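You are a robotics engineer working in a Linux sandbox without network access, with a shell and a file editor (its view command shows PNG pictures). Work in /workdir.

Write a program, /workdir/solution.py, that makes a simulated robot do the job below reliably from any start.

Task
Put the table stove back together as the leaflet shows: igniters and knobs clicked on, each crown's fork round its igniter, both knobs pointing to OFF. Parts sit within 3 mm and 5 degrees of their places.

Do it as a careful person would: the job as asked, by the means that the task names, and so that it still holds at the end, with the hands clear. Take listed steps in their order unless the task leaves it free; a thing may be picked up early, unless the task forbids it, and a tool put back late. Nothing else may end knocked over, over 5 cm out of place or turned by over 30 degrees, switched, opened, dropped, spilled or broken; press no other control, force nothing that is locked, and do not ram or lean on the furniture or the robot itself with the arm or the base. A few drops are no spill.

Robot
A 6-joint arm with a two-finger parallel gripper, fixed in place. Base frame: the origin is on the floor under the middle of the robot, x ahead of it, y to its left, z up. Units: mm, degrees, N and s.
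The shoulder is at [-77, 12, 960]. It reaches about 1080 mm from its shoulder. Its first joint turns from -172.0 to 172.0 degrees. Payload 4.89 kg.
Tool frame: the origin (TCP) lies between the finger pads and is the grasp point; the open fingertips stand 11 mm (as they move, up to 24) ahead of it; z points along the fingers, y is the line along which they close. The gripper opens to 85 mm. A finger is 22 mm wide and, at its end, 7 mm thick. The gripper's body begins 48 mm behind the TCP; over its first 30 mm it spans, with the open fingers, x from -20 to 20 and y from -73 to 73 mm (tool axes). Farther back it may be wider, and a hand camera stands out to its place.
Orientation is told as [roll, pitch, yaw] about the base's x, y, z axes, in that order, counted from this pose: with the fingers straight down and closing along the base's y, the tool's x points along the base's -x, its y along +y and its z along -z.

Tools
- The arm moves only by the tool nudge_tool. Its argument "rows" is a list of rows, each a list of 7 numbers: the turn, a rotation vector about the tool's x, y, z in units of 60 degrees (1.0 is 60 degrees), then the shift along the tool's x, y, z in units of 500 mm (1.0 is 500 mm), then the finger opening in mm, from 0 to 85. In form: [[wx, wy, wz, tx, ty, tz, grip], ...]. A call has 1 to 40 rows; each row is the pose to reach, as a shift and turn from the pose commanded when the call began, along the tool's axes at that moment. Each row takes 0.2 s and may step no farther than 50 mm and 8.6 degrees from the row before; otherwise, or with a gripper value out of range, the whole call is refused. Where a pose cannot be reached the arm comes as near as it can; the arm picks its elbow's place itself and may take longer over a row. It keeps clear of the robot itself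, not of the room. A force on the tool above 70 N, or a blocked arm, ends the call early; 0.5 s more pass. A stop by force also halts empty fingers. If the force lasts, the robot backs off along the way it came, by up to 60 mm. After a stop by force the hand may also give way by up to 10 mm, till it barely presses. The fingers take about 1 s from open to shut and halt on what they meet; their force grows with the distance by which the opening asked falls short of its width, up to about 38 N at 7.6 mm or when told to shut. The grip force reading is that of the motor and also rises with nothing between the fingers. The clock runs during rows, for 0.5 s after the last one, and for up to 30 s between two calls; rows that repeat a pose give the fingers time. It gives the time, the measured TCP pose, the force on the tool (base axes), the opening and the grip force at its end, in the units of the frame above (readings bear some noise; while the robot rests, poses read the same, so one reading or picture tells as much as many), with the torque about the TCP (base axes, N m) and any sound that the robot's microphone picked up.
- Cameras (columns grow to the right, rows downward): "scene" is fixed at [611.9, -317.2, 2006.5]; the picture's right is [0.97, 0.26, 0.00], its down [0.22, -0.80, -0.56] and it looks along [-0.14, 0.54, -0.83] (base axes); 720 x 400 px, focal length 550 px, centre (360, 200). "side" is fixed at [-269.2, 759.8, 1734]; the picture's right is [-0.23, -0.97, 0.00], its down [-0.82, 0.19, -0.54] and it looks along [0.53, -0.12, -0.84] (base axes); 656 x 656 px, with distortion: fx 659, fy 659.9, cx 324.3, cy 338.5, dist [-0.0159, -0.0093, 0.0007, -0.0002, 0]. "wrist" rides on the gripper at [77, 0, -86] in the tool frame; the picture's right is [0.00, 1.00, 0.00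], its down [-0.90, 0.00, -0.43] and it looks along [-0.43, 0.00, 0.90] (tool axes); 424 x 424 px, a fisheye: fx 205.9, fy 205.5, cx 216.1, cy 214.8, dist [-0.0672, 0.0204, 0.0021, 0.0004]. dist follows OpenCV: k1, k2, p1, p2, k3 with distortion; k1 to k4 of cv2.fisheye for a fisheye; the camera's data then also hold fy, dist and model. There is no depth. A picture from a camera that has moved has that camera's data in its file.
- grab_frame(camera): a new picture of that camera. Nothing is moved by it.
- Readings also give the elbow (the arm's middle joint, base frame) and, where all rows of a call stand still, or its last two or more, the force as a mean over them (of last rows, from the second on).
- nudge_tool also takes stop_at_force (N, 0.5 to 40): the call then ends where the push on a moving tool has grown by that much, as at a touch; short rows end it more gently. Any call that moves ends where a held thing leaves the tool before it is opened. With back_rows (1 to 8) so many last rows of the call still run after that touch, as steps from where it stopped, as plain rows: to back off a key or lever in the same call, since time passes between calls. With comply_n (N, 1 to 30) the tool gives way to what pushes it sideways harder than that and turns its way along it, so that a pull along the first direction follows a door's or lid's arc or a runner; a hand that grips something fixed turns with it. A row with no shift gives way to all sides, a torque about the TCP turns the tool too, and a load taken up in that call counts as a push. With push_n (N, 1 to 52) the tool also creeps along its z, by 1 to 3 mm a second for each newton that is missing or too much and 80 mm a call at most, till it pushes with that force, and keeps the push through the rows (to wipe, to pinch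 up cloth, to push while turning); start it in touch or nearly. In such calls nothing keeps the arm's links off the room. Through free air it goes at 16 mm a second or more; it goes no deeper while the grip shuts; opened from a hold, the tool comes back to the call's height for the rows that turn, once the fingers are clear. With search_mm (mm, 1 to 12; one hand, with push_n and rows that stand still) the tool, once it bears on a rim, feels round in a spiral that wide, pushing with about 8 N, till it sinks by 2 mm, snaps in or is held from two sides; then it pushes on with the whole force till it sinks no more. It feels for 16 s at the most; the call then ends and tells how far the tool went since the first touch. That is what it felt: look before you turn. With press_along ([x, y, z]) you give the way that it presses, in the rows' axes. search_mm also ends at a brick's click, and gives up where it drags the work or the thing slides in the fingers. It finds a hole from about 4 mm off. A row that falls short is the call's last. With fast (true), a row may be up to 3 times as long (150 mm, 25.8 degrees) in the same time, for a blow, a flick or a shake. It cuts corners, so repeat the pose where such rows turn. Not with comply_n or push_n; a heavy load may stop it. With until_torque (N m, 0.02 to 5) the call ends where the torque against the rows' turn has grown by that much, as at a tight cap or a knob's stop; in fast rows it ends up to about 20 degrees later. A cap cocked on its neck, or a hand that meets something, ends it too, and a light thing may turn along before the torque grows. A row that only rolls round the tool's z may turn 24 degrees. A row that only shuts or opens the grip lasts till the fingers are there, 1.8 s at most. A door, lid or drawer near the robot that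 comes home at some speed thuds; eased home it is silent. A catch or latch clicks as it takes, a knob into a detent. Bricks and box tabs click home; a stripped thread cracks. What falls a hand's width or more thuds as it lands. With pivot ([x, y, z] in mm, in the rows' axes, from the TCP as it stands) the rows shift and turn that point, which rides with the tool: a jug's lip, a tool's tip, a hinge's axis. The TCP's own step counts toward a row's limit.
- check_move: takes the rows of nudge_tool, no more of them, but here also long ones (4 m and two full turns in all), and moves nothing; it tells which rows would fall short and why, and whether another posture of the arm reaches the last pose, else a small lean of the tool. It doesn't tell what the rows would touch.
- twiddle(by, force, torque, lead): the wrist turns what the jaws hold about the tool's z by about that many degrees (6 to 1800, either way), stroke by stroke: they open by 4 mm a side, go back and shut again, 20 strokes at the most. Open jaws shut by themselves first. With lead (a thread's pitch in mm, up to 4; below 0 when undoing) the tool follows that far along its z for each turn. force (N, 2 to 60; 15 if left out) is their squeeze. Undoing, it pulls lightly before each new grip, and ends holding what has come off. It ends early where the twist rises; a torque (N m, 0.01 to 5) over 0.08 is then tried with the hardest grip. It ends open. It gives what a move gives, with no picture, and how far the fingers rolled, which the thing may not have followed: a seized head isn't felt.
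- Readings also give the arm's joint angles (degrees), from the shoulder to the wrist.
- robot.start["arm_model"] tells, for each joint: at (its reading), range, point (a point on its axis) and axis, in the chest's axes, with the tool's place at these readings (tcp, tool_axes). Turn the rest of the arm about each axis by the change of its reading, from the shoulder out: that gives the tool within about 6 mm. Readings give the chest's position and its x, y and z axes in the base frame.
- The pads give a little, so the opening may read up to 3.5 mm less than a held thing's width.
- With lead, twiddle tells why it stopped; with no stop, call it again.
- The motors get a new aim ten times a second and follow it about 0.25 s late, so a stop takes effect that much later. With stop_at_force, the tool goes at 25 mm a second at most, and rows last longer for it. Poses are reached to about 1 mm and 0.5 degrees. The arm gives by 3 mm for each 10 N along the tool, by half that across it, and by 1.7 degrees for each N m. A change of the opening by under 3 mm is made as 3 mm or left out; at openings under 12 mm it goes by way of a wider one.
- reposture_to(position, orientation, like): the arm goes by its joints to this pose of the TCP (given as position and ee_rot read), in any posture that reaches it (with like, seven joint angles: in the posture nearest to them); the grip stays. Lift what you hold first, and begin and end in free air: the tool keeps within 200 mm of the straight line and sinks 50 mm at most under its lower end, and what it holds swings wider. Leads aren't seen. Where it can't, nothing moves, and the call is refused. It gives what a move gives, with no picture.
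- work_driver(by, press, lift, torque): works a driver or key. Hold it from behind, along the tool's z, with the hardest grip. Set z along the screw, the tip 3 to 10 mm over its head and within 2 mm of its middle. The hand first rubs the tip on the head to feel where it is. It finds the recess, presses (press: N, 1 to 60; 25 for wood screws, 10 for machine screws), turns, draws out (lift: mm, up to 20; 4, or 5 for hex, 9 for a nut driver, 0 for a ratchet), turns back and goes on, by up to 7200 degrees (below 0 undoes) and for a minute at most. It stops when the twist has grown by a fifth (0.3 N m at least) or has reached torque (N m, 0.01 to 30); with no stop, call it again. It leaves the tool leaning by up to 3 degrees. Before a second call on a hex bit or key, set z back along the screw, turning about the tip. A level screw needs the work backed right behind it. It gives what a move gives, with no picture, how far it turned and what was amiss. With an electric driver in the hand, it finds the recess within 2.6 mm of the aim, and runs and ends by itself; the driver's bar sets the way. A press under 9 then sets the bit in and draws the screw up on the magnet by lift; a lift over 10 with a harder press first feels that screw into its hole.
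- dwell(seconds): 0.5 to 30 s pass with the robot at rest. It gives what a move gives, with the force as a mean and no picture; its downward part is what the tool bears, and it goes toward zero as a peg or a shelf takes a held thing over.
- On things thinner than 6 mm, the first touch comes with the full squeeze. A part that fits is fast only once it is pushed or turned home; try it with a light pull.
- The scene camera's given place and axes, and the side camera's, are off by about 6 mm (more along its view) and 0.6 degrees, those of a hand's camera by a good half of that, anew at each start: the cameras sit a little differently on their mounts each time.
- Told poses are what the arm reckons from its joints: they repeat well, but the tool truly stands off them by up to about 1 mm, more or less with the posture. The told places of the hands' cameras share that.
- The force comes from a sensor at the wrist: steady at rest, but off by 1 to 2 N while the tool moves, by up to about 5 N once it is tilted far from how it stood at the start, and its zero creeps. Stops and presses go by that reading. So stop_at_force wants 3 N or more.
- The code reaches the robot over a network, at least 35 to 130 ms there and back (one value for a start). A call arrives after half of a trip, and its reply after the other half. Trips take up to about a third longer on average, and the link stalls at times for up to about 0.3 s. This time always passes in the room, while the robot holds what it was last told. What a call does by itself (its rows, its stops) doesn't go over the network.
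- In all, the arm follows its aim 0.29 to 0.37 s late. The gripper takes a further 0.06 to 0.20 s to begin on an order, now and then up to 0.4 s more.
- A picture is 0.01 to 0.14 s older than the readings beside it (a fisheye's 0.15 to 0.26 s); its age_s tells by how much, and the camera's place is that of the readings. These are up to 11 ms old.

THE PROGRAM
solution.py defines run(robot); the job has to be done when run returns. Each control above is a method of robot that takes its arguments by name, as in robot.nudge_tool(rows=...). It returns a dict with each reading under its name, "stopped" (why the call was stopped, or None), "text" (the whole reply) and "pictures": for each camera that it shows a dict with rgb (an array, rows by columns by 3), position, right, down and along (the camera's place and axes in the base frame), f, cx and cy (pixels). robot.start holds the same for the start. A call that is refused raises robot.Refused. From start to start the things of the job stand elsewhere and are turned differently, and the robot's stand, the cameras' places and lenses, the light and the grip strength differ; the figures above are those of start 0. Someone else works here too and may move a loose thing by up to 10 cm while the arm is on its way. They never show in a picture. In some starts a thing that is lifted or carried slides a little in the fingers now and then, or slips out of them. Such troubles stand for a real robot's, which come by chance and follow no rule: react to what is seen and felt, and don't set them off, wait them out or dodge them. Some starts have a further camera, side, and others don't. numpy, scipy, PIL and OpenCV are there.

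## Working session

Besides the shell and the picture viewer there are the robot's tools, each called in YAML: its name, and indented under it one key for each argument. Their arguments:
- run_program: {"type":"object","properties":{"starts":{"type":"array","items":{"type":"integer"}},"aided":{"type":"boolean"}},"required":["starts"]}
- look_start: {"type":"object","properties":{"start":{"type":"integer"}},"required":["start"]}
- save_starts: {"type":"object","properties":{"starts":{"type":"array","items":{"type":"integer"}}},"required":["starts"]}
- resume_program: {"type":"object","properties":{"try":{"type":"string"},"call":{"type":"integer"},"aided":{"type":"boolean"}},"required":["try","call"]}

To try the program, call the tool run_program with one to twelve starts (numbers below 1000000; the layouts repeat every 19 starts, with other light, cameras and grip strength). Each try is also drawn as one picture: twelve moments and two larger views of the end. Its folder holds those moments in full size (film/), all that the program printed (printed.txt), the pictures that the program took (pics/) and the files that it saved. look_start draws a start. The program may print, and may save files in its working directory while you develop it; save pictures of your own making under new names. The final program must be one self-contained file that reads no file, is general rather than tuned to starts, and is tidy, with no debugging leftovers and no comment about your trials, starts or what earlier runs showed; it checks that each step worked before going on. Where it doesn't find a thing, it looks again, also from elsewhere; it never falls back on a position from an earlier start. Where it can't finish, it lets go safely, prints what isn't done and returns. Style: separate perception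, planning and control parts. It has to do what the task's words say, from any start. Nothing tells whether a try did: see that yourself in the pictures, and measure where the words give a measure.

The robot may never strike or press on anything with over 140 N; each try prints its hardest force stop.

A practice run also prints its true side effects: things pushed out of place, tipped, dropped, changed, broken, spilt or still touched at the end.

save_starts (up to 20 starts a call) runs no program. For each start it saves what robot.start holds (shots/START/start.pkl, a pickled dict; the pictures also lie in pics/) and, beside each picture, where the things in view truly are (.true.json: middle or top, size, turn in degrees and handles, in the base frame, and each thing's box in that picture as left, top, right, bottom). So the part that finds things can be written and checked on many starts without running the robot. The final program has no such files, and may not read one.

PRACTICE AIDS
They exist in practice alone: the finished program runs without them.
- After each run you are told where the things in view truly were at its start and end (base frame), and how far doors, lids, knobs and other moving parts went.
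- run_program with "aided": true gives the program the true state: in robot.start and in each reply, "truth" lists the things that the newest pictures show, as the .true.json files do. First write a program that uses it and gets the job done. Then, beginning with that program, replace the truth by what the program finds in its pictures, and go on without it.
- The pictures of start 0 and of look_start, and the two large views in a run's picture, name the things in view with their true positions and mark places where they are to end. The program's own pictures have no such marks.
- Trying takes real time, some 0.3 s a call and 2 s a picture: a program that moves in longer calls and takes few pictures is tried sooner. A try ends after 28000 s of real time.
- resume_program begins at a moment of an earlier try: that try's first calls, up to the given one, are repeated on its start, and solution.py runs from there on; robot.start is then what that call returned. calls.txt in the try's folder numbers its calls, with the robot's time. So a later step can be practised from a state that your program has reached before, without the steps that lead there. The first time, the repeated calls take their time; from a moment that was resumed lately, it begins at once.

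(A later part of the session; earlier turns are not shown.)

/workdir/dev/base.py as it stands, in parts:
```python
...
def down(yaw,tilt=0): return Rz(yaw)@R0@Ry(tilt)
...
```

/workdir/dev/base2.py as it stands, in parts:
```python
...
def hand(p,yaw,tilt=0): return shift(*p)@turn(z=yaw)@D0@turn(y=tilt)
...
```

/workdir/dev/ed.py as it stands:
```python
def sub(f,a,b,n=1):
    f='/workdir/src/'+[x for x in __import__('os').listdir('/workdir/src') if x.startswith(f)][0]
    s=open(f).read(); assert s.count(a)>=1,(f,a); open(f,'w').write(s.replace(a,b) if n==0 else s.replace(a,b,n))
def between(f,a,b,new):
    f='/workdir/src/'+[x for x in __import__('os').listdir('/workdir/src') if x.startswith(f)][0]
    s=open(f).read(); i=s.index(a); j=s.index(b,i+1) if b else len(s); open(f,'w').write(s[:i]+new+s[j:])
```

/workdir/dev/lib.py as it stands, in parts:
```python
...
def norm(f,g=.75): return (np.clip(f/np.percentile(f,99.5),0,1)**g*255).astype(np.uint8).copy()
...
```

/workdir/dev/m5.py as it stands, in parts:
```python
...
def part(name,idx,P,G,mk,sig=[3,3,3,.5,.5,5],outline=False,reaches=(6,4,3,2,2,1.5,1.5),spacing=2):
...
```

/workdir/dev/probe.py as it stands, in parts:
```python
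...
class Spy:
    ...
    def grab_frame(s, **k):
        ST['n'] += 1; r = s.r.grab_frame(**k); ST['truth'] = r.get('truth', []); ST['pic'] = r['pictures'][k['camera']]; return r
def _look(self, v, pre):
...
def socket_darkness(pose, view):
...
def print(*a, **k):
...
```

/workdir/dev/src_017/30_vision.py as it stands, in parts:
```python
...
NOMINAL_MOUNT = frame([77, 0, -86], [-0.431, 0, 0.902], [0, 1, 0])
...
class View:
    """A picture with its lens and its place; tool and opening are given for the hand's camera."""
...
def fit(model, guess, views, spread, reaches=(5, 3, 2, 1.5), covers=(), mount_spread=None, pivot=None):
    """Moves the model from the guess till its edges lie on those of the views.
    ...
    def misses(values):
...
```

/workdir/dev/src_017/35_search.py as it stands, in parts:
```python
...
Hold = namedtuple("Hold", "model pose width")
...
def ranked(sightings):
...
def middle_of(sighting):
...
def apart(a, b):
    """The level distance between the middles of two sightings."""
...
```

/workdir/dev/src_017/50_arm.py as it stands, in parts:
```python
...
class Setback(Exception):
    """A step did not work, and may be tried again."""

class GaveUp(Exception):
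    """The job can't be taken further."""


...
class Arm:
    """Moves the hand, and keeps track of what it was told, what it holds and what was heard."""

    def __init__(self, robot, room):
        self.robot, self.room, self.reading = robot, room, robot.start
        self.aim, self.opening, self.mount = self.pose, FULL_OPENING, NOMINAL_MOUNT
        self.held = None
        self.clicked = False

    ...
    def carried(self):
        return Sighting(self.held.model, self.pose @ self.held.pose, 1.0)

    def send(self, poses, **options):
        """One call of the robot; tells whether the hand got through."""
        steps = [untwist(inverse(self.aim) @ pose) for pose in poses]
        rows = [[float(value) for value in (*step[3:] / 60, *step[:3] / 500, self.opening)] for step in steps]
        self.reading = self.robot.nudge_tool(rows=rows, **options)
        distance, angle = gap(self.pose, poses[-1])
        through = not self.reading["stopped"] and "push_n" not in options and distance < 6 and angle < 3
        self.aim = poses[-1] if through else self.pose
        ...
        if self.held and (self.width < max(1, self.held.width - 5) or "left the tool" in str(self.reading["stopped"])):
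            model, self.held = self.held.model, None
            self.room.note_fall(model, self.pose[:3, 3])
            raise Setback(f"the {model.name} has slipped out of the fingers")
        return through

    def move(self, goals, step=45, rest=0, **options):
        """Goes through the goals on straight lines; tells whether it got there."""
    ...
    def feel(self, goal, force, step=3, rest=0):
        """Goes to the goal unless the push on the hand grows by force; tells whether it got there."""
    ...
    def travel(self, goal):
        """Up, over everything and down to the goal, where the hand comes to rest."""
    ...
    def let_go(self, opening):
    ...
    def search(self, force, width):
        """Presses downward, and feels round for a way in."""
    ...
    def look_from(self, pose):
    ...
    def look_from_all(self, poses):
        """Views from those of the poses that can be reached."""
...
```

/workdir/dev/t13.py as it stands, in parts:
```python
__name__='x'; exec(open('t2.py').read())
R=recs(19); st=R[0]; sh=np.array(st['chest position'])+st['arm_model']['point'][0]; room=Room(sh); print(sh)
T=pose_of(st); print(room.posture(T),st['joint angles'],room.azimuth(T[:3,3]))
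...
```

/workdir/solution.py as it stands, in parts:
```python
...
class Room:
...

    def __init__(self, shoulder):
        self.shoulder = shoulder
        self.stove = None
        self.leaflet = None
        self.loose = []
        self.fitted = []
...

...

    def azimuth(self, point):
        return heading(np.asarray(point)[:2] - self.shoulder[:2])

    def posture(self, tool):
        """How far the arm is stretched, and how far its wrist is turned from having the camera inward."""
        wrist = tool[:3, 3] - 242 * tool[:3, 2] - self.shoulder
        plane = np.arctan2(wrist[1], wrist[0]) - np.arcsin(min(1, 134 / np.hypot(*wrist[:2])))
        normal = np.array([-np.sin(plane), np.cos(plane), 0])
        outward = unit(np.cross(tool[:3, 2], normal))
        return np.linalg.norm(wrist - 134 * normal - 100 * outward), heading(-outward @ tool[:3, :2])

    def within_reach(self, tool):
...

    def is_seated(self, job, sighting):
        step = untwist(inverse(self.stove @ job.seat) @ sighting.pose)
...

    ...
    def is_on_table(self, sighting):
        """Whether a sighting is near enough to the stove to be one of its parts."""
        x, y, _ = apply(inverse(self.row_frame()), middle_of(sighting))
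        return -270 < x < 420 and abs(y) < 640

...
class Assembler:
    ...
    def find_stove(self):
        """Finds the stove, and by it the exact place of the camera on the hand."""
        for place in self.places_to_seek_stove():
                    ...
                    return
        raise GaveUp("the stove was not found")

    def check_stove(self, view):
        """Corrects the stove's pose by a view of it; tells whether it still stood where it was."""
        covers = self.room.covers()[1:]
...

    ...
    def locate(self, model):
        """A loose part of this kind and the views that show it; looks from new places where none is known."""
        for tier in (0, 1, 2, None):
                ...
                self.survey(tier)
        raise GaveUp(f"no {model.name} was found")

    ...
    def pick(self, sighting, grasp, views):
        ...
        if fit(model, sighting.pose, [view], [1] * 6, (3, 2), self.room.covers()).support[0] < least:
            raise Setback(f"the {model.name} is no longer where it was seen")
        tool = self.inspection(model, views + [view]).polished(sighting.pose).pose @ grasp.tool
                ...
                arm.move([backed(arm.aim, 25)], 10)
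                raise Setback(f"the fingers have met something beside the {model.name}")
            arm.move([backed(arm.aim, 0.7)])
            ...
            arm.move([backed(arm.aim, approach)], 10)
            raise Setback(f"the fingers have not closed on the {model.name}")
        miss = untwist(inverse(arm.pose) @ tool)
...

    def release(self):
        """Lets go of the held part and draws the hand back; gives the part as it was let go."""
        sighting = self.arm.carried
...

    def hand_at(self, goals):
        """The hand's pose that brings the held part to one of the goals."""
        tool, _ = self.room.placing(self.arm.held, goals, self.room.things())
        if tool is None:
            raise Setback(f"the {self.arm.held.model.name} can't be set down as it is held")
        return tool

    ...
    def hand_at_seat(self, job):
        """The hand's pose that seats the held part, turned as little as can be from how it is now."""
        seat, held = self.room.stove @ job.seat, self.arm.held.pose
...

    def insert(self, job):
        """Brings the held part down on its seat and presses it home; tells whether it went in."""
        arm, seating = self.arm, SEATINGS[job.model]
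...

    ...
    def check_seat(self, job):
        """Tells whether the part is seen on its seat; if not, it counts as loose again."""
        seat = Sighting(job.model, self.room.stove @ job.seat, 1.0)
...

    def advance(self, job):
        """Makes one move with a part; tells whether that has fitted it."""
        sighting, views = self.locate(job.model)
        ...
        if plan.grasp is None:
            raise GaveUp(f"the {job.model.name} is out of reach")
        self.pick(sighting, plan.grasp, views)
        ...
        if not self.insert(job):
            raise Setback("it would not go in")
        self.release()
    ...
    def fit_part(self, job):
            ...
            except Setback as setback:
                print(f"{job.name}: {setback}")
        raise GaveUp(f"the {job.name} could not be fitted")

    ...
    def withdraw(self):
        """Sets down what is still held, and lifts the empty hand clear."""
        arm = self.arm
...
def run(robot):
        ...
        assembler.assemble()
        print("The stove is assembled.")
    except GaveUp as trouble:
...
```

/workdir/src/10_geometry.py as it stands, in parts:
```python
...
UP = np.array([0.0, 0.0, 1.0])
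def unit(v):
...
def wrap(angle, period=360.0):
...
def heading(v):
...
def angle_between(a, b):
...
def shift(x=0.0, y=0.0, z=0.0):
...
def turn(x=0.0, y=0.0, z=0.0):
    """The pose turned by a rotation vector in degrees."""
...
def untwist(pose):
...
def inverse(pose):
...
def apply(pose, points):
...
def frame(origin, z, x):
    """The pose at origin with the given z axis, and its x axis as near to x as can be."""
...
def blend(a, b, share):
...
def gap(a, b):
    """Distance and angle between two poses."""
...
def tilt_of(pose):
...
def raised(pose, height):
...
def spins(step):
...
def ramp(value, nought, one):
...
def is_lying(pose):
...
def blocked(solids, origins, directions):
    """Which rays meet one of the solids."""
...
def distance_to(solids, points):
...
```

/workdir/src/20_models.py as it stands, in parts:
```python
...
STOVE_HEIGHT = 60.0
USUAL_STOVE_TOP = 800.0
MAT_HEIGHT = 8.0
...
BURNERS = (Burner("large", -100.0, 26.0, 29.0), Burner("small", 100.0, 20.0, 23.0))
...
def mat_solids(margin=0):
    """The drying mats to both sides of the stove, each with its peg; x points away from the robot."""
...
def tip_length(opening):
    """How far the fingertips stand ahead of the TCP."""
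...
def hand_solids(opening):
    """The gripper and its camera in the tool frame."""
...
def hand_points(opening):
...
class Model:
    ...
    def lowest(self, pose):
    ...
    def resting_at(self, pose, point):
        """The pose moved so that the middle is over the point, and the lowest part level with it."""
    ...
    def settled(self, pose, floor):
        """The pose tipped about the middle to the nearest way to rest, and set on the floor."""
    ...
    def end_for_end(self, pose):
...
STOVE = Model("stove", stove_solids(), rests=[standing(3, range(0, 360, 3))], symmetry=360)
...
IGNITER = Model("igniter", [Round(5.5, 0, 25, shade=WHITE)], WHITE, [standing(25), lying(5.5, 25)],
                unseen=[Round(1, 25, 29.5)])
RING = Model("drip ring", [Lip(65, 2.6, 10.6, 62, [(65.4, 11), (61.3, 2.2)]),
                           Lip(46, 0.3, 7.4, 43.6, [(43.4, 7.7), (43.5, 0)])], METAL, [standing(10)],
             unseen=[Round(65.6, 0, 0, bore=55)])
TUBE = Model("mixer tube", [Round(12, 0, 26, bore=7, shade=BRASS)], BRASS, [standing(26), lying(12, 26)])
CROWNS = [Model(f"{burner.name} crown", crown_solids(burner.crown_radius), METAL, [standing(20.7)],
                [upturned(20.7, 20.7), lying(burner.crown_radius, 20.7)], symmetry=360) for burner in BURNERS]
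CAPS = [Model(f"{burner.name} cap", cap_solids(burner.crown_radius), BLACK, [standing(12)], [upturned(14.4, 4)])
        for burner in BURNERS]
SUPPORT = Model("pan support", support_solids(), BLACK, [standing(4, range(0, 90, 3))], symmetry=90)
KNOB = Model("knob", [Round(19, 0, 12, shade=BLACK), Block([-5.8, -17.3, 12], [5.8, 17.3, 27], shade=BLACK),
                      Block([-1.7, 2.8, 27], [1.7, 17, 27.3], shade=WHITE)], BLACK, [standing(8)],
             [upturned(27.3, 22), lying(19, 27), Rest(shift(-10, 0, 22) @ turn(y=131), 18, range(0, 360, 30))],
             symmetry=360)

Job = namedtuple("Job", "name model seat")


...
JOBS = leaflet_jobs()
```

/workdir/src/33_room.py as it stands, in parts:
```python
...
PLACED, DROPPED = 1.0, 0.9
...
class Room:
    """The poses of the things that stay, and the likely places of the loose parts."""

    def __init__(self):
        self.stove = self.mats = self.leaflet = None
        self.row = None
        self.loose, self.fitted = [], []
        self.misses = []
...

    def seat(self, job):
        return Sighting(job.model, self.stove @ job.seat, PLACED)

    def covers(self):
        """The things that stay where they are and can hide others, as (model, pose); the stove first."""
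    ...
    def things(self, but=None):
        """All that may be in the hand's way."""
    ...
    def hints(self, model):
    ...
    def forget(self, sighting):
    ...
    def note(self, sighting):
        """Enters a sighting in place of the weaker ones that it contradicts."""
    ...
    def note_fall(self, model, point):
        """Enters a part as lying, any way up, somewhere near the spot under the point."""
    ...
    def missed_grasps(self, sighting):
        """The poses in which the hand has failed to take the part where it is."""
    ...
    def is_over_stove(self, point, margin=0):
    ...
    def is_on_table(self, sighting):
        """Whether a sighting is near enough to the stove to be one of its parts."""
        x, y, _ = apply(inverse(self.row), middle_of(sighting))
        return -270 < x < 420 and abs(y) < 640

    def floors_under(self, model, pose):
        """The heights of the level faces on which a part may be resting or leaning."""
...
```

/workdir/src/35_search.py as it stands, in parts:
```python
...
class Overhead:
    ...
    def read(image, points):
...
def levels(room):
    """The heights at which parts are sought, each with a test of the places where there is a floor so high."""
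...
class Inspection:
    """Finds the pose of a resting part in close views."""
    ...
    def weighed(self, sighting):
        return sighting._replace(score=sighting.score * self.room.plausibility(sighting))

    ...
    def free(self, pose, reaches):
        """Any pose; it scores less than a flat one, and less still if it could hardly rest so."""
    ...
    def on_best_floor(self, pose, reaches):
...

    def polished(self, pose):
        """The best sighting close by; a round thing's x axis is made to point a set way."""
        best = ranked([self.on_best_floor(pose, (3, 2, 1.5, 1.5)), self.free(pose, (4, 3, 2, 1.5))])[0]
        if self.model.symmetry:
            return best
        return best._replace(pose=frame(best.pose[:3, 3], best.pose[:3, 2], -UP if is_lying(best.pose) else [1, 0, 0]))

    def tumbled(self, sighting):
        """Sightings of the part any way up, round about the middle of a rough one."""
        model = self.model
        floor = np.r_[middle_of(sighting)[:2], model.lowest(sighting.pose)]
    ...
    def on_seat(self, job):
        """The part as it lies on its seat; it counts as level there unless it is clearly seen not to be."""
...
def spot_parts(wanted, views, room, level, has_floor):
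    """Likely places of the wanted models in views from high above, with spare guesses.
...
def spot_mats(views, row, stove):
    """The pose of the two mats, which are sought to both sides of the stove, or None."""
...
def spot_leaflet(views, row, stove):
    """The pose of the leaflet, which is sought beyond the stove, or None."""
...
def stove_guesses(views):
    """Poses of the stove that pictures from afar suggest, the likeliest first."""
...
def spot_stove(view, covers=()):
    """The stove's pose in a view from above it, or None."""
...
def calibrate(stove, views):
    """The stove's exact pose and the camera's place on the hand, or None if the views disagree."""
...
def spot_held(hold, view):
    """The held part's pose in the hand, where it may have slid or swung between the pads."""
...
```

```bash
cd /workdir && python3 - <<'E'
exec(open('/workdir/dev/ed.py').read())
sub('33','''    def __init__(self):
        self.stove = self.mats = self.leaflet = None
        self.row = None
''','''    def __init__(self, shoulder):
        self.shoulder = shoulder
        self.stove = self.mats = self.leaflet = None
''')
sub('33','''    def seat(self, job):''','''    def azimuth(self, point):
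        return heading(np.asarray(point)[:2] - self.shoulder[:2])

    def row_frame(self):
        """A frame on the stove's top with x away from the robot and y along the row of stove and mats."""
        if self.mats is not None:
            return raised(self.mats, STOVE_HEIGHT)
        azimuth = self.azimuth(self.stove[:3, 3])
        return shift(*self.stove[:3, 3]) @ turn(z=azimuth + wrap(heading(self.stove[:3, 0]) - azimuth, 90))

    def seat(self, job):''')
sub('33','inverse(self.row)','inverse(self.row_frame())')
sub('33','''    def floors_under(''','''    def is_seated(self, job, sighting, play=2.8):
        step = untwist(inverse(self.seat(job).pose) @ sighting.pose)
        turned = abs(wrap(step[5], job.model.symmetry)) if job.model.symmetry else 0
        return np.linalg.norm(step[:3]) < (2.1 if job.model is RING else play) and max(tilt_of(sighting.pose), turned) < 4.5

    def floors_under(''')
sub('33','''job, sighting, play=2.8):''','''job, sighting):''')
sub('33','''        return np.linalg.norm(step[:3]) < (2.1 if job.model is RING else play) and max(tilt_of(sighting.pose), turned) < 4.5
''','''        play = 2.1 if job.model is RING else 2.8
        return np.linalg.norm(step[:3]) < play and max(tilt_of(sighting.pose), turned) < 4.5
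''')
E
cat > src/40_planning.py <<'E'

# ======================================================================================
# Planning
# ======================================================================================

FINGERS_DOWN = np.diag([-1.0, 1.0, -1.0, 1.0])
FULL_OPENING = 85
LONGEST_STRETCH = 806.0
CLEARANCE = 25.0
COST_OF_TOUCH = 25.0
SPARE_SPOTS = ((0, -82), (0, -100), (0, 95))
MAT_OBSTACLES = mat_solids(margin=2.5)

Grasp = namedtuple("Grasp", "tool width opening cost")
Goal = namedtuple("Goal", "pose cost")
Plan = namedtuple("Plan", "grasp goals seats cost")

# How an upright part is gripped: its width between the pads; the places for the pads' middle, which
# close along y; how low they go on it, and how much lower with the hand leaning fully; how far the
# hand may lean; by how much the fingers open beyond the width, best first.
Grip = namedtuple("Grip", "width places low sink lean margins", defaults=(0, 35, (16, 9)))

# How a part goes on: how far above its seat it first can meet something; how far above it may stop
# and be in; whether it clicks.
Seating = namedtuple("Seating", "depth slack clicks", defaults=(False,))


def either_way(places):
    return [place @ flip for place in places for flip in spins(180)]


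GRIPS = {
    IGNITER: Grip(10.8, spins(15), 14),
    RING: Grip(5.5, either_way(spin @ shift(0, 61, 5) @ turn(x=-14) for spin in spins(15)), 0, 0, 12, (9,)),
    TUBE: Grip(24, spins(15), 14),
    SUPPORT: Grip(6, either_way(spin @ shift(x=48) for spin in spins(90)), 46, 9),
    KNOB: Grip(12, either_way([turn(z=90)]), 14, 0.5),
    **{crown: Grip(2 * burner.crown_radius, spins(15), 6) for crown, burner in zip(CROWNS, BURNERS)},
    **{cap: Grip(2 * burner.crown_radius, spins(15), 7, 2.5) for cap, burner in zip(CAPS, BURNERS)},
}
SEATINGS = {IGNITER: Seating(8, 9.5, True), RING: Seating(34, 3), TUBE: Seating(12, 3),
            SUPPORT: Seating(12, 3), KNOB: Seating(11, 4, True),
            **dict.fromkeys(CROWNS, Seating(15, 3)), **dict.fromkeys(CAPS, Seating(6, 3))}


def backed(tool, distance):
    """The hand drawn back, as nearly upward as its pads can slide along what they enclose."""
    return shift(*(distance * unit(UP - tool[2, 1] * tool[:3, 1]))) @ tool


def over(tool, level, points):
    """The pose raised so that none of the tool's points is below the level."""
    return raised(tool, max(0, level - apply(tool, points)[:, 2].min()))


def pinch(place, lean, low, width, inset=None):
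    """The hand at a place, leaning about its closing line.

    The pads' lowest corner is at the height low, and reaches past the place by inset.
    """
    inset = max(3.0, 11 * (1 - abs(lean) / 35)) if inset is None else inset
    side = 1 if lean >= 0 else -1
    return (place @ shift(side * inset, 0, low) @ FINGERS_DOWN @ turn(y=lean)
            @ shift(side * 11, 0, -tip_length(width)))


def upright_grasps(model):
    grip = GRIPS[model]
    leans = {round(grip.lean * share) * side for share in (0, 0.23, 0.46, 0.72, 1) for side in (1, -1)}
    return [Grasp(pinch(place, lean, grip.low - grip.sink * abs(lean) / grip.lean, grip.width), grip.width,
                  round(grip.width) + margin, 1.5 * rank + (2.3 * lean / grip.lean) ** 2)
            for place in grip.places for lean in sorted(leans) for rank, margin in enumerate(grip.margins)]


def waist_frames(sighting):
    """Level frames in the middle of a toppled part's round body, with y across it and x to its top."""
    body, pose = sighting.model.solids[0], sighting.pose
    waist = shift(*apply(pose, [0, 0, (body.low + body.high) / 2]))
    return [waist @ spin for spin in ([turn(z=heading(pose[:3, 2]))] if tilt_of(pose) < 160 else spins(15))]


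def toppled_grasp(sighting, place, width, margin, lean, roll=0, inset=None):
    """The grasp at a place in a toppled part, as deep as the floor under it allows, or None."""
    height = min(sighting.model.solids[0].radius, place[2, 3] - sighting.model.lowest(sighting.pose))
    dip = min(9, height - 1 - ((width + margin) / 2 + 7) * abs(np.sin(np.radians(roll))))
    tool = inverse(sighting.pose) @ pinch(place @ turn(x=roll), lean, -dip, width, inset)
    return Grasp(tool, width, round(width + margin), (roll / 6) ** 2 + 0.3 * max(0, 12 - margin)) if dip > 0 else None


def carrying_grasps(sighting):
    """Grasps from above on a toppled part: across its body or, less gladly, from end to end."""
    model, grasps = sighting.model, []
    for place, lean, roll, margin in product(either_way(waist_frames(sighting)), (0, 12, -12, 25, -25),
                                             (0, 7, -7, 14, -14), (12, 7)):
        across = toppled_grasp(sighting, place, 2 * model.solids[0].radius, margin, lean, roll)
        grasps += [across._replace(cost=across.cost + (lean / 25) ** 2)] if across else []
        if abs(tilt_of(sighting.pose) - 90) < 25:
            place = shift(*(middle_of(sighting) - place[:3, 3])) @ place @ turn(z=90)
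            lengthwise = toppled_grasp(sighting, place, model.hull[:, 2].max(), margin + 4, lean, roll)
            grasps += [lengthwise._replace(cost=lengthwise.cost + (lean / 25) ** 2 + 10)] if lengthwise else []
    return grasps


def righting_grasps(sighting, place):
    """Grasps from beyond a toppled part's top end, with which it can be turned toward upright."""
    body = sighting.model.solids[0]
    inset = min(6.5, (body.high - body.low) / 2)
    grasps = [toppled_grasp(sighting, place, 2 * body.radius, 12, lean, inset=inset) for lean in (50, 55, 45, 35, 25)]
    return [grasp for grasp in grasps if grasp]


class Planner:
    """Works out where the hand can go in the room, and how it best takes and places a part."""

    def __init__(self, room):
        self.room = room

    # ---- Reach and clearance

    def posture(self, tool):
        """How far the arm is stretched, and how far its wrist is turned from having the camera inward."""
        wrist = tool[:3, 3] - 242 * tool[:3, 2] - self.room.shoulder
        plane = np.arctan2(wrist[1], wrist[0]) - np.arcsin(min(1, 134 / np.hypot(*wrist[:2])))
        normal = np.array([-np.sin(plane), np.cos(plane), 0])
        outward = unit(np.cross(tool[:3, 2], normal))
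        return np.linalg.norm(wrist - 134 * normal - 100 * outward), heading(-outward @ tool[:3, :2])

    def within_reach(self, tool):
        inward = unit((self.room.shoulder - tool[:3, 3]) * [1, 1, 0])
        for _ in range(200):
            if self.posture(tool)[0] <= LONGEST_STRETCH:
                break
            tool = shift(*(2 * inward)) @ tool
        return tool

    def awkwardness(self, tool):
        stretch, roll = self.posture(tool)
        stretch = max(stretch, self.posture(backed(tool, 35))[0])
        if stretch > LONGEST_STRETCH or abs(roll) > 165:
            return np.inf
        return (roll / 130) ** 2 + ramp(stretch, 785, LONGEST_STRETCH) + (angle_between(tool[:3, 2], -UP) / 30) ** 2

    def crowding(self, tool, opening, things):
        """Nought where the hand is well clear of everything, above 20 where it touches something."""
        room, points = self.room, apply(tool, hand_points(opening))
        gaps = [distance_to(STOVE.solids[:1], apply(inverse(room.stove), points)).min()]
        for model, pose in things:
            if np.linalg.norm((pose - tool)[:2, 3]) < model.radius + 200:
                distances = distance_to(hand_solids(opening), apply(inverse(tool) @ pose, model.hull))
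                gaps += list(np.minimum.reduceat(distances, model.starts))
        heights = points[:, 2] - room.table
        if room.mats is None:
            on_mat = 3 * ramp(heights.min(), MAT_HEIGHT + 0.5, MAT_HEIGHT - 1)
        else:
            on_mat = 20 * ramp(distance_to(MAT_OBSTACLES, apply(inverse(room.mats), points)).min(), 0, -3)
        return (sum(2 * ramp(gap, 8, 0) ** 2 + 20 * ramp(gap, 0, -1.5) - min(gap, 0) for gap in gaps)
                + on_mat + 20 * ramp(heights.min(), 0.3, -1)
                + 20 * ramp(heights[hand_points(opening)[:, 2] < -45].min(), MAT_HEIGHT + 50, MAT_HEIGHT) ** 2)

    # ---- Taking and placing

    def placing(self, hold, goals, things, limit=np.inf):
        """The hand's pose that best brings a held part to one of the goals (or None), and its cost."""
        tools, best = [goal.pose @ inverse(hold.pose) for goal in goals], None
        costs = [goal.cost + self.awkwardness(tool) for goal, tool in zip(goals, tools)]
        for index in np.argsort(costs):
            if costs[index] >= limit:
                break
            total = costs[index] + self.crowding(tools[index], round(hold.width) + 7, things)
            if total < limit:
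                best, limit = tools[index], total
        return best, limit

    def taking(self, sighting, grasp):
        """The cost of a grasp but for what is in the way; it rises where a like one has failed."""
        tool = sighting.pose @ grasp.tool
        repeats = sum(ramp(abs(tool[:3, 1] @ missed[:3, 1]), 0.7, 1) * (2 + 4 * ramp(gap(tool, missed)[1], 30, 0))
                      for missed in self.room.missed_grasps(sighting))
        return grasp.cost + self.awkwardness(tool) + repeats

    def transfer(self, sighting, grasps, goals, seats=False):
        """The best way to take a part with one of the grasps to one of the goals."""
        best, others = Plan(None, goals, seats, np.inf), self.room.things(but=sighting)
        costs = [self.taking(sighting, grasp) for grasp in grasps]
        holds = [Hold(sighting.model, inverse(grasp.tool), grasp.width) for grasp in grasps]
        least = min([10] + [self.placing(holds[index], goals, others, 10)[1] for index in np.argsort(costs)[:6]]) - 1
        for index in np.argsort(costs):
            grasp, cost = grasps[index], costs[index]
            if cost + least >= best.cost:
                break
            cost += self.crowding(sighting.pose @ grasp.tool, grasp.opening, others + [sighting[:2]])
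            if cost + least < best.cost:
                tool, more = self.placing(holds[index], goals, others, best.cost - cost)
                if tool is not None:
                    best = Plan(grasp, goals, seats, cost + more)
        return best

    def seats(self, job):
        return [Goal(self.room.seat(job).pose @ spin, 0) for spin in spins(job.model.symmetry or 15)]

    def spare_goals(self, sighting, poses):
        """Goals at the free spots of the stove's top for a part turned as in (pose, cost) pairs."""
        model, goals = sighting.model, []
        others = [apply(pose, other.hull) for other, pose in self.room.things(but=sighting)[1:]]
        for rank, spot in enumerate(apply(self.room.stove, [(x, y, 0) for x, y in SPARE_SPOTS])):
            if all(np.linalg.norm(points - spot, axis=1).min() > model.radius + 3 for points in others):
                goals += [Goal(model.resting_at(pose, spot), cost + 2 * rank) for pose, cost in poses]
        return goals

    def stands(self, sighting):
        return self.spare_goals(sighting, [(self.room.stove @ spin, 0) for spin in spins(15)])

    def beds(self, sighting, pose=None):
        """Goals where a toppled part lies across the arm, so that the hand can lean to both its ends."""
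        azimuth = self.room.azimuth(apply(self.room.stove, [*SPARE_SPOTS[0], 0]))
        level = sighting.model.settled(sighting.pose if pose is None else pose, 0)
        ahead = heading(level[:3, 2 if is_lying(level) else 1])
        angles = (90, -90) if is_lying(level) else range(0, 360, 30)
        return self.spare_goals(sighting, [(turn(z=azimuth + angle - ahead) @ level, 0) for angle in angles])

    def righting(self, sighting):
        """The best way to stand a toppled part up, or so far up that it falls on its foot when let go.

        A slim part that stands on its head is laid down.
        """
        model, stove, plans = sighting.model, self.room.stove, []
        for place in waist_frames(sighting):
            pose = inverse(place) @ sighting.pose
            upright = turn(y=-np.degrees(np.arctan2(pose[0, 2], pose[2, 2]))) @ pose
            poses = [(stove @ spin @ upright, 0) for spin in spins(15)]
            if model.height < 2 * model.radius:
                poses += [(stove @ spin @ turn(z=yaw) @ turn(y=tilt) @ upright, tilt / 10) for spin in spins(180)
                          for yaw in (0, 15, -15, 30, -30) for tilt in (15, 30, 45, 60, 70, 78)]
            goals = self.spare_goals(sighting, poses)
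            if model is IGNITER and not is_lying(sighting.pose):
                goals = self.beds(sighting, turn(y=90) @ upright)
            plans.append(self.transfer(sighting, righting_grasps(sighting, place), goals))
        return min(plans, key=lambda plan: plan.cost)

    def shows_both_ends(self, igniter):
        """Whether a lying igniter is on the stove where it can be stood up, whichever its top end is."""
        ways = (igniter, igniter._replace(pose=IGNITER.end_for_end(igniter.pose)))
        return (is_lying(igniter.pose) and self.room.is_over_stove(middle_of(igniter))
                and all(self.righting(way).cost < COST_OF_TOUCH for way in ways))

    def plan(self, job, sighting):
        """The next move of a part: to its seat if that can be, or else to a better pose on the stove."""
        model = job.model
        if model.is_large or tilt_of(sighting.pose) < 45:
            plan = self.transfer(sighting, upright_grasps(model), self.seats(job), True)
            if model.is_large or plan.cost < COST_OF_TOUCH:
                return plan
            detour = self.transfer(sighting, upright_grasps(model), self.stands(sighting))
            return detour if detour.cost < plan.cost - 10 else plan
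        if model is not IGNITER or not is_lying(sighting.pose) or self.shows_both_ends(sighting):
            plan = self.righting(sighting)
            if plan.cost < COST_OF_TOUCH:
                return plan
        return self.transfer(sighting, carrying_grasps(sighting), self.beds(sighting))

    def aside(self, job, sighting):
        """Where a held part can be put aside as it is."""
        if job.model.is_large:
            return self.seats(job)
        return self.stands(sighting) if tilt_of(sighting.pose) < 45 else self.beds(sighting)

    # ---- Where to look from

    def viewpoint(self, target, distance, roll):
        """The hand pointing at the target from above, leaning outward no more than its reach demands."""
        for lean in range(0, 60, 3):
            tool = (shift(*target) @ turn(z=self.room.azimuth(target)) @ turn(y=-lean) @ turn(z=roll)
                    @ FINGERS_DOWN @ shift(z=-distance))
            if self.posture(tool)[0] < LONGEST_STRETCH - 10:
                break
        return self.within_reach(over(tool, self.ceiling(tool, tool) + 15, hand_points(FULL_OPENING)))

    def close_viewpoints(self, hint, distance):
        """Two poses that show a part from different sides, without the stove in the way."""
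        target = middle_of(hint) + UP * hint.model.height / 2
        points = apply(inverse(self.room.stove) @ raised(hint.pose, 2), hint.model.hull)

        def hidden_share(tool):
            eye = (inverse(self.room.stove) @ tool @ NOMINAL_MOUNT)[:3, 3]
            return blocked(STOVE.solids[:1], points, unit(eye - points)).mean()

        pairs = [[self.viewpoint(target, distance, wrap(middle + side)) for side in (-60, 60)]
                 for middle in (0, 45, -45, 90, -90, 180)]
        return min(pairs, key=lambda pair: round(4 * max(map(hidden_share, pair))))

    def wide_viewpoints(self, hint):
        return [self.viewpoint(middle_of(hint), 140, roll) for roll in (-120, 0, 120)]

    @staticmethod
    def end_viewpoints(sighting):
        """Poses from which the camera sees one end of a lying cylinder each."""
        return [shift(*middle_of(sighting)) @ turn(z=heading(sighting.pose[:3, 2]) + angle) @ turn(y=-20)
                @ FINGERS_DOWN @ shift(z=-50) for angle in (0, 180)]

    def stove_viewpoint(self, place):
        return self.within_reach(shift(*place) @ turn(z=self.room.azimuth(place)) @ shift(50, 0, 240) @ FINGERS_DOWN)

    def calibration_viewpoints(self):
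        views = [((20, 0, 130), 0, 0), ((-10, -50, 80), 70, 0), ((-10, 50, 80), -70, 0),
                 ((0, -70, 70), 0, 25), ((0, 70, 70), 0, -25), ((20, 0, 60), 0, 0)]
        return [self.within_reach(self.room.row_frame() @ shift(*place) @ turn(z=yaw) @ FINGERS_DOWN @ turn(x=roll))
                for place, yaw, roll in views]

    def survey_viewpoints(self, tier):
        """Poses from which to look for parts; each tier looks from other places."""
        places = [[(60, y, 230) for y in (-420, -220, 0, 220, 420)],
                  [(x, y, 150) for x, sign in ((-20, -1), (150, 1)) for y in sign * np.arange(-480, 481, 160)],
                  [(x, y, 210) for x, sign in ((-110, -1), (110, 1)) for y in sign * np.arange(-540, 541, 180)]]
        return [self.within_reach(self.room.row_frame() @ shift(*place) @ FINGERS_DOWN) for place in places[tier]]

    # ---- Ways

    def ceiling(self, start, end):
        """The height of the highest thing near the level way between two poses."""
        if self.room.stove is None:
            return self.room.top + 150
        points = np.vstack([apply(pose, model.hull) for model, pose in self.room.things()])
        offsets, way = points[:, :2] - start[:2, 3], (end - start)[:2, 3]
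        along = np.clip(offsets @ way / (way @ way + 1e-6), 0, 1)
        near = np.linalg.norm(offsets - along[:, None] * way, axis=1) < 160
        return max(points[near, 2].max(initial=0), self.room.top)

    def waypoints(self, start, end, step):
        """Poses on the straight way to end; the wrist turns the way that keeps it off its stop."""
        yaws = []
        for pose in (start, end):
            rough = self.room.azimuth(pose[:3, 3]) - 12 + self.posture(pose)[1]
            yaws.append(rough + wrap(heading(pose[:3, 1]) - 90 - rough))
        leans = [turn(z=-yaw) @ shift(*-pose[:3, 3]) @ pose for yaw, pose in zip(yaws, (start, end))]
        angle = abs(yaws[1] - yaws[0]) + gap(*leans)[1]
        way = end[:3, 3] - start[:3, 3]
        count = int(np.ceil(max(np.linalg.norm(way) / step, angle / 7.5, 1)))
        return [shift(*(start[:3, 3] + share * way)) @ turn(z=yaws[0] + share * (yaws[1] - yaws[0]))
                @ blend(*leans, share) for share in np.arange(1, count + 1) / count]

    def route(self, start, end, points):
        """Poses that lead over everything from above start to above end, for a tool with these points."""
        level = self.ceiling(start, end) + CLEARANCE
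        start, end = (over(pose, level, points) for pose in (start, end))
        return [self.within_reach(over(pose, level, points)) for pose in [start] + self.waypoints(start, end, 40)]

E
python3 - <<'E'
exec(open('/workdir/dev/ed.py').read())
sub('50','''class GaveUp(Exception):''','''class Slip(Setback):
    """The held part has left the hand."""

    def __init__(self, model, point):
        super().__init__(f"the {model.name} has slipped out of the fingers")
        self.model, self.point = model, point


class GaveUp(Exception):''')
sub('50','''    def __init__(self, robot, room):
        self.robot, self.room, self.reading = robot, room, robot.start''','''    def __init__(self, robot, planner):
        self.robot, self.planner, self.reading = robot, planner, robot.start''')
sub('50','''            self.room.note_fall(model, self.pose[:3, 3])
            raise Setback(f"the {model.name} has slipped out of the fingers")''','''            raise Slip(model, place)''')
sub('50','''            model, self.held = self.held.model, None
''','''            model, place, self.held = self.held.model, middle_of(self.carried), None
''')
sub('50','self.room.','self.planner.',0)
sub('50','self.pose @ self.held.pose, 1.0)','self.pose @ self.held.pose, PLACED)')
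E
cat > src/60_job.py <<'E'

# ======================================================================================
# Control: the job
# ======================================================================================

# Scores at which a sighting is believed at once, where nothing better is found, and where the hand
# has just left the part. The igniter is white on pale ground, so less is asked of it.
SURE, LIKELY, FAINT = 0.42, 0.3, 0.17
MOVES_PER_PART = 14


class Finder:
    """Moves the hand's camera about to find the stove and its parts."""

    def __init__(self, arm, planner, room):
        self.arm, self.planner, self.room = arm, planner, room

    def places_to_seek_stove(self):
        pictures = self.arm.robot.start["pictures"]
        views = [View(picture) for name, picture in pictures.items() if name != "wrist"]
        yield from (pose[:3, 3] for pose in stove_guesses(views)[:3])
        for azimuth in (45, 10, 80, -25, 115, -60):
            yield apply(turn(z=azimuth), [600, 0, USUAL_STOVE_TOP])

    def find_stove(self):
        """Finds the stove, and by it the exact place of the camera on the hand."""
        for place in self.places_to_seek_stove():
            with suppress(Setback):
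                view = self.arm.look_from(self.planner.stove_viewpoint(place))
                self.room.stove = spot_stove(view)
                if self.room.stove is None:
                    continue
                views = [view] + [self.arm.look_from(pose) for pose in self.planner.calibration_viewpoints()]
                result = calibrate(self.room.stove, views)
                if result:
                    self.room.stove, self.arm.mount = result
                    return
        raise GaveUp("the stove was not found")

    def check_stove(self, view):
        """Corrects the stove's pose by a view of it; tells whether it still stood where it was."""
        room, held = self.room, self.arm.held
        covers = room.covers()[1:] + ([(held.model, view.tool @ held.pose)] if held else [])
        result = fit(STOVE, room.stove, [view], [0.7, 0.7, 0.2, 0.02, 0.02, 0.15], (4, 3, 2, 1.5), covers)
        if result.support[0] > 0.3:
            room.stove = result.pose
            return True
        stove = spot_stove(self.arm.look_from(self.planner.stove_viewpoint(room.stove[:3, 3])))
        if stove is not None and gap(stove, room.stove)[0] > 4:
            room.stove = shift(*stove[:2, 3], room.top) @ turn(z=heading(stove[:3, 0]))
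        return False

    def views_from(self, poses):
        self.arm.opening = FULL_OPENING
        return self.arm.look_from_all(poses)

    def close_views(self, hint, distance=100):
        poses = self.planner.close_viewpoints(hint, distance)
        return self.views_from(sorted(poses, key=lambda pose: gap(self.arm.aim, pose)[1]))

    def survey(self, tier, also_stove=True):
        """Looks over the whole table for the parts that aren't fitted yet."""
        room = self.room
        views = self.views_from(self.planner.survey_viewpoints(tier))
        if room.mats is None:
            room.mats = spot_mats(views, room.row_frame(), room.stove)
        if room.leaflet is None:
            room.leaflet = spot_leaflet(views, room.row_frame(), room.stove)
        wanted, room.loose = [job.model for job in room.unfitted()], []
        room.loose = [sighting for level, has_floor in levels(room)[:None if also_stove else 1]
                      for sighting in spot_parts(wanted, views, room, level, has_floor)]

    def examine(self, hint, views):
        """The part at the hint, or else the best of its kind round about."""
        if len(views) < 2:
            return hint._replace(score=0.0)
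        inspection = Inspection(hint.model, views, self.room)
        sighting = inspection.near(hint, 20)
        if hint.score == PLACED and sighting.score > FAINT and apart(sighting, hint) < 20 and hint.model is IGNITER:
            return sighting._replace(score=max(sighting.score, SURE))
        return sighting if sighting.score >= SURE else ranked([sighting, inspection.near(hint, 130)])[0]

    def inspect(self, hint):
        """Looks closely for a part, and from more sides where in doubt; gives the sighting and the views."""
        views = self.close_views(hint)
        sighting = self.examine(hint, views)
        if sighting.score < SURE and hint.score > 0.45:
            wide = self.views_from(self.planner.wide_viewpoints(hint))
            sighting = ranked([sighting, self.examine(hint, wide)])[0]
        if sighting.score > FAINT and apart(sighting, hint) > 25:
            views = self.close_views(sighting)
            sighting = self.examine(sighting, views)
        return sighting, views

    def locate(self, model):
        """A loose part of this kind and the views that show it; looks from new places where none is known."""
        room = self.room
        for tier in (0, 1, 2, None):
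            doubtful = []
            for hint in room.hints(model):
                sighting, views = self.inspect(hint)
                room.forget(hint)
                if sighting.score >= SURE:
                    room.note(sighting._replace(score=min(max(hint.score, sighting.score), DROPPED)))
                    return sighting, views
                if sighting.score > (0.22 if model is IGNITER else LIKELY):
                    doubtful.append((sighting, views))
            for sighting, _ in doubtful:
                room.note(sighting)
            if doubtful:
                return max(doubtful, key=lambda pair: pair[0].score)
            room.upset |= tier != 0
            if tier is not None:
                self.survey(tier)
        raise GaveUp(f"no {model.name} was found")

    def right_way_round(self, igniter, views):
        """The igniter with its z axis pointing away from the end that has the socket."""
        if is_lying(igniter.pose):
            views = [self.arm.look_from(pose) for pose in self.planner.end_viewpoints(igniter)]
            foot, top = (socket_darkness(igniter.pose, view) for view in views)
            wrong = top > foot
        else:
            socket_up = np.mean([socket_darkness(igniter.pose, view) for view in views]) > 0.39
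            wrong = socket_up == (tilt_of(igniter.pose) < 90)
        return igniter._replace(pose=IGNITER.end_for_end(igniter.pose)) if wrong else igniter

    def is_in_place(self, job, views):
        sighting = Inspection(job.model, views, self.room).on_seat(job)
        return sighting.score > 0.2 and self.room.is_seated(job, sighting)


class Assembler:
    """Fits the parts one after the other."""

    def __init__(self, robot):
        self.room = Room(np.add(robot.start["chest position"], robot.start["arm_model"]["point"][0]))
        self.planner = Planner(self.room)
        self.arm = Arm(robot, self.planner)
        self.finder = Finder(self.arm, self.planner, self.room)

    def close_on(self, tool, grasp, approach):
        """Lowers the open fingers round a part and shuts them; tells what is amiss, if anything."""
        arm = self.arm
        arm.move([backed(tool, approach)])
        if not arm.feel(tool, 4):
            if gap(arm.pose, tool)[0] > 3.5:
                return "met something beside"
            arm.move([backed(arm.aim, 0.7)])
        arm.grip(0)
        if not -4 < arm.width - grasp.width < 2.5:
            arm.grip(grasp.opening)
            return "not closed on"
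        return None

    def pick(self, sighting, grasp, views):
        arm, room, model = self.arm, self.room, sighting.model
        tips = apply(sighting.pose @ grasp.tool, hand_points(grasp.opening))[:, 2].min()
        approach = apply(sighting.pose, model.hull)[:, 2].max() + 12 - tips
        arm.opening = grasp.opening
        view = arm.look_from(backed(sighting.pose @ grasp.tool, approach))
        if fit(model, sighting.pose, [view], [1] * 6, (3, 2), room.covers()).support[0] < min(0.2, sighting.score / 3):
            room.misses.append((sighting, sighting.pose @ grasp.tool))
            raise Setback(f"the {model.name} is no longer where it was seen")
        tool = Inspection(model, views + [view], room).refined(sighting.pose) @ grasp.tool
        trouble = self.close_on(tool, grasp, approach)
        if trouble:
            room.misses.append((sighting, tool))
            arm.move([backed(arm.aim, approach)], 10)
            raise Setback(f"the fingers have {trouble} the {model.name}")
        miss = untwist(inverse(arm.pose) @ tool)
        arm.held = Hold(model, shift(miss[0], 0, miss[2]) @ inverse(grasp.tool), grasp.width)
        room.forget(sighting)
        room.misses.clear()
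        arm.move([backed(arm.aim, approach)], 8)

    def release(self):
        """Lets go of the held part and draws the hand back; gives the part as it was let go."""
        sighting = self.arm.carried
        self.arm.let_go(round(self.arm.held.width) + 7)
        self.arm.move([backed(self.arm.aim, 30)], 8)
        return sighting

    def hand_at(self, goals):
        """The hand's pose that brings the held part to one of the goals."""
        tool, _ = self.planner.placing(self.arm.held, goals, self.room.things())
        if tool is None:
            raise Setback(f"the {self.arm.held.model.name} can't be set down as it is held")
        return tool

    def put_down(self, goals):
        tool = self.hand_at(goals)
        self.arm.travel(raised(tool, 10))
        self.arm.aim = self.arm.pose
        self.arm.feel(raised(tool, -6), 3, step=2)
        self.room.note(self.release())

    def check_hold(self, view):
        self.arm.held = self.arm.held._replace(pose=spot_held(self.arm.held, view))

    def hand_at_seat(self, job):
        """The hand's pose that seats the held part, turned as little as can be from how it is now."""
        seat, held = self.room.seat(job).pose, self.arm.held.pose
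        spin = heading((inverse(seat) @ self.arm.pose @ held)[:3, 0])
        if job.model.symmetry:
            spin -= wrap(spin, job.model.symmetry)
        return seat @ turn(z=spin) @ inverse(held)

    def insert(self, job):
        """Brings the held part down on its seat and presses it home; tells whether it went in."""
        arm, seating = self.arm, SEATINGS[job.model]
        tool, hover = self.hand_at(self.planner.seats(job)), seating.depth + 6
        for offset in ((0, 0, 0), (0, 0, 0), (1.5, 0, 2.5), (-1.5, 0, -2.5), (0, 1.5, 0), (0, -1.5, 0)):
            view = arm.look_from(raised(tool, hover))
            self.check_hold(view)
            if not self.finder.check_stove(view):
                tool = self.hand_at(self.planner.seats(job))
                continue
            tool = self.hand_at_seat(job)
            aim = tool @ arm.held.pose @ shift(*offset[:2]) @ turn(z=offset[2]) @ inverse(arm.held.pose)
            arm.move([raised(aim, hover)])
            arm.clicked = False
            arm.feel(raised(aim, -3), 4, step=2)
            if arm.pose[2, 3] - tool[2, 3] > seating.slack:
                arm.search(10, 4)
            if arm.pose[2, 3] - tool[2, 3] < seating.slack and (not seating.clicks or self.press_home()):
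                return True
            arm.aim = arm.pose
            arm.move([raised(arm.aim, max(3, tool[2, 3] + hover - arm.aim[2, 3]))], 5)
        return False

    def press_home(self):
        arm = self.arm
        if not arm.clicked:
            arm.feel(raised(arm.aim, -22), 24, step=1.5)
        if not arm.clicked:
            arm.search(28, 3)
        return arm.clicked

    def check_seat(self, job):
        """Tells whether the part is seen on its seat; if not, it counts as loose again."""
        seat = self.room.seat(job)
        if self.finder.is_in_place(job, self.finder.close_views(seat, distance=70)):
            return True
        self.room.note(seat)
        return False

    def advance(self, job):
        """Makes one move with a part; tells whether that has fitted it."""
        sighting, views = self.finder.locate(job.model)
        if not SEATINGS[job.model].clicks and self.room.is_seated(job, sighting):
            self.room.forget(sighting)
            return True
        if job.model is IGNITER and (not is_lying(sighting.pose) or self.planner.shows_both_ends(sighting)):
            sighting = self.finder.right_way_round(sighting, views)
        plan = self.planner.plan(job, sighting)
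        if plan.grasp is None:
            raise GaveUp(f"the {job.model.name} is out of reach")
        self.pick(sighting, plan.grasp, views)
        if not plan.seats:
            self.put_down(plan.goals)
            return False
        if not self.insert(job):
            raise Setback("it would not go in")
        self.release()
        return self.check_seat(job)

    def empty_hand(self, job):
        if self.arm.held:
            self.put_down(self.planner.aside(job, self.arm.carried))

    def fit_part(self, job):
        for _ in range(MOVES_PER_PART):
            try:
                self.empty_hand(job)
                if self.advance(job):
                    self.room.fitted.append(job)
                    return
            except Setback as setback:
                print(f"{job.name}: {setback}")
                if isinstance(setback, Slip):
                    self.room.note_fall(setback.model, setback.point)
        raise GaveUp(f"the {job.name} could not be fitted")

    def recheck(self):
        """Looks over the parts that lie on top; those that are out of place count as loose again."""
        for job in JOBS:
            if job.model in (*CAPS, SUPPORT, KNOB):
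                self.room.fitted.remove(job)
                if self.check_seat(job):
                    self.room.fitted.append(job)

    def assemble(self):
        self.finder.find_stove()
        self.finder.survey(0, also_stove=False)
        for job in JOBS:
            self.fit_part(job)
        self.recheck()
        for job in self.room.unfitted():
            self.fit_part(job)

    def withdraw(self):
        """Sets down what is still held, and lifts the empty hand clear."""
        arm = self.arm
        if arm.held:
            with suppress(Setback):
                self.empty_hand(self.room.unfitted()[0])
        if arm.held:
            with suppress(Setback):
                arm.feel(raised(arm.aim, -250), 4)
            arm.let_go(round(arm.width) + 10)
        arm.move([self.planner.within_reach(raised(arm.aim, max(0, self.room.top + 220 - arm.aim[2, 3])))], 20)


def run(robot):
    assembler = Assembler(robot)
    try:
        assembler.assemble()
        print("The stove is assembled.")
    except GaveUp as trouble:
        print(f"Stopped, as {trouble}. Not fitted: {', '.join(job.name for job in assembler.room.unfitted())}.")
    assembler.withdraw()
E
python3 - <<'E'
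exec(open('/workdir/dev/ed.py').read())
sub('33','''    def covers(self):''','''    def unfitted(self):
        return [job for job in JOBS if job not in self.fitted]

    def covers(self):''')
sub('20','''Job = namedtuple("Job", "name model seat")
''','''
class Job:
    """A part and its seat on the stove."""

    def __init__(self, name, model, seat):
        self.name, self.model, self.seat = name, model, seat
''')
sub('35','''    def polished(self, pose):
        """The best sighting close by; a round thing's x axis is made to point a set way."""
        best = ranked([self.on_best_floor(pose, (3, 2, 1.5, 1.5)), self.free(pose, (4, 3, 2, 1.5))])[0]
        if self.model.symmetry:
            return best
        return best._replace(pose=frame(best.pose[:3, 3], best.pose[:3, 2], -UP if is_lying(best.pose) else [1, 0, 0]))
''','''    def polished(self, pose):
        return ranked([self.on_best_floor(pose, (3, 2, 1.5, 1.5)), self.free(pose, (4, 3, 2, 1.5))])[0]

    def refined(self, pose):
        """The pose set right by the views; a round thing isn't spun about its axis, and none is turned over."""
        better = self.polished(pose).pose
        if angle_between(better[:3, 2], pose[:3, 2]) > 30:
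            better = self.free(pose, (4, 3, 2, 1.5)).pose
        return better if self.model.symmetry else frame(better[:3, 3], better[:3, 2], pose[:3, 0])
''')
E
sed -i 's/room.note(sighting._replace(score=min(max(hint.score, sighting.score), DROPPED)))/room.note(sighting._replace(score=max(hint.score, sighting.score)))/' src/60_job.py; grep -n "Assembler,\|Room,\|Inspection," dev/probe.py | cut -c1-90
```

```text
44:hook(Assembler, 'find_stove', lambda s, r, p: say('stove', untwist(s.room.stove), 'moun
45:hook(Assembler, 'survey', lambda s, r, p, tier: (say('survey', tier, len(s.room.loose))
46:hook(Assembler, 'examine', lambda s, r, p, hint, views: (say('examine', [v.index for v 
47:hook(Assembler, 'right_way_round', lambda s, r, p, g: (say('ends', versus(r)), ev('ends
51:hook(Room, 'plan', _plan, lambda *a: time.process_time())
52:hook(Assembler, 'pick', lambda s, r, p, g, grasp, views: (say('picked', s.arm.width), e
56:hook(Assembler, 'check_hold', _hold, lambda s, v: s.arm.held.pose)
57:hook(Assembler, 'check_stove', lambda s, r, p, v: say('stovefit', r, untwist(inverse(p)
58:hook(Assembler, 'insert', lambda s, r, p, job: say('inserted', r, untwist(inverse(s.roo
59:hook(Assembler, 'put_down', lambda s, r, p, goals: say('put down', versus(s.room.loose[
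60:hook(Assembler, 'fit_part', None, lambda s, job: say('=====', job.name))
61:hook(Assembler, 'check_seat', lambda s, r, p, job: (say('SEATED' if r else 'NOT SEATED'
62:hook(Inspection, 'polished', lambda s, r, p, pose: ST.update(polished=r))
63:hook(Assembler, '__init__', lambda s, r, p, robot: ST.update(asm=s))
```

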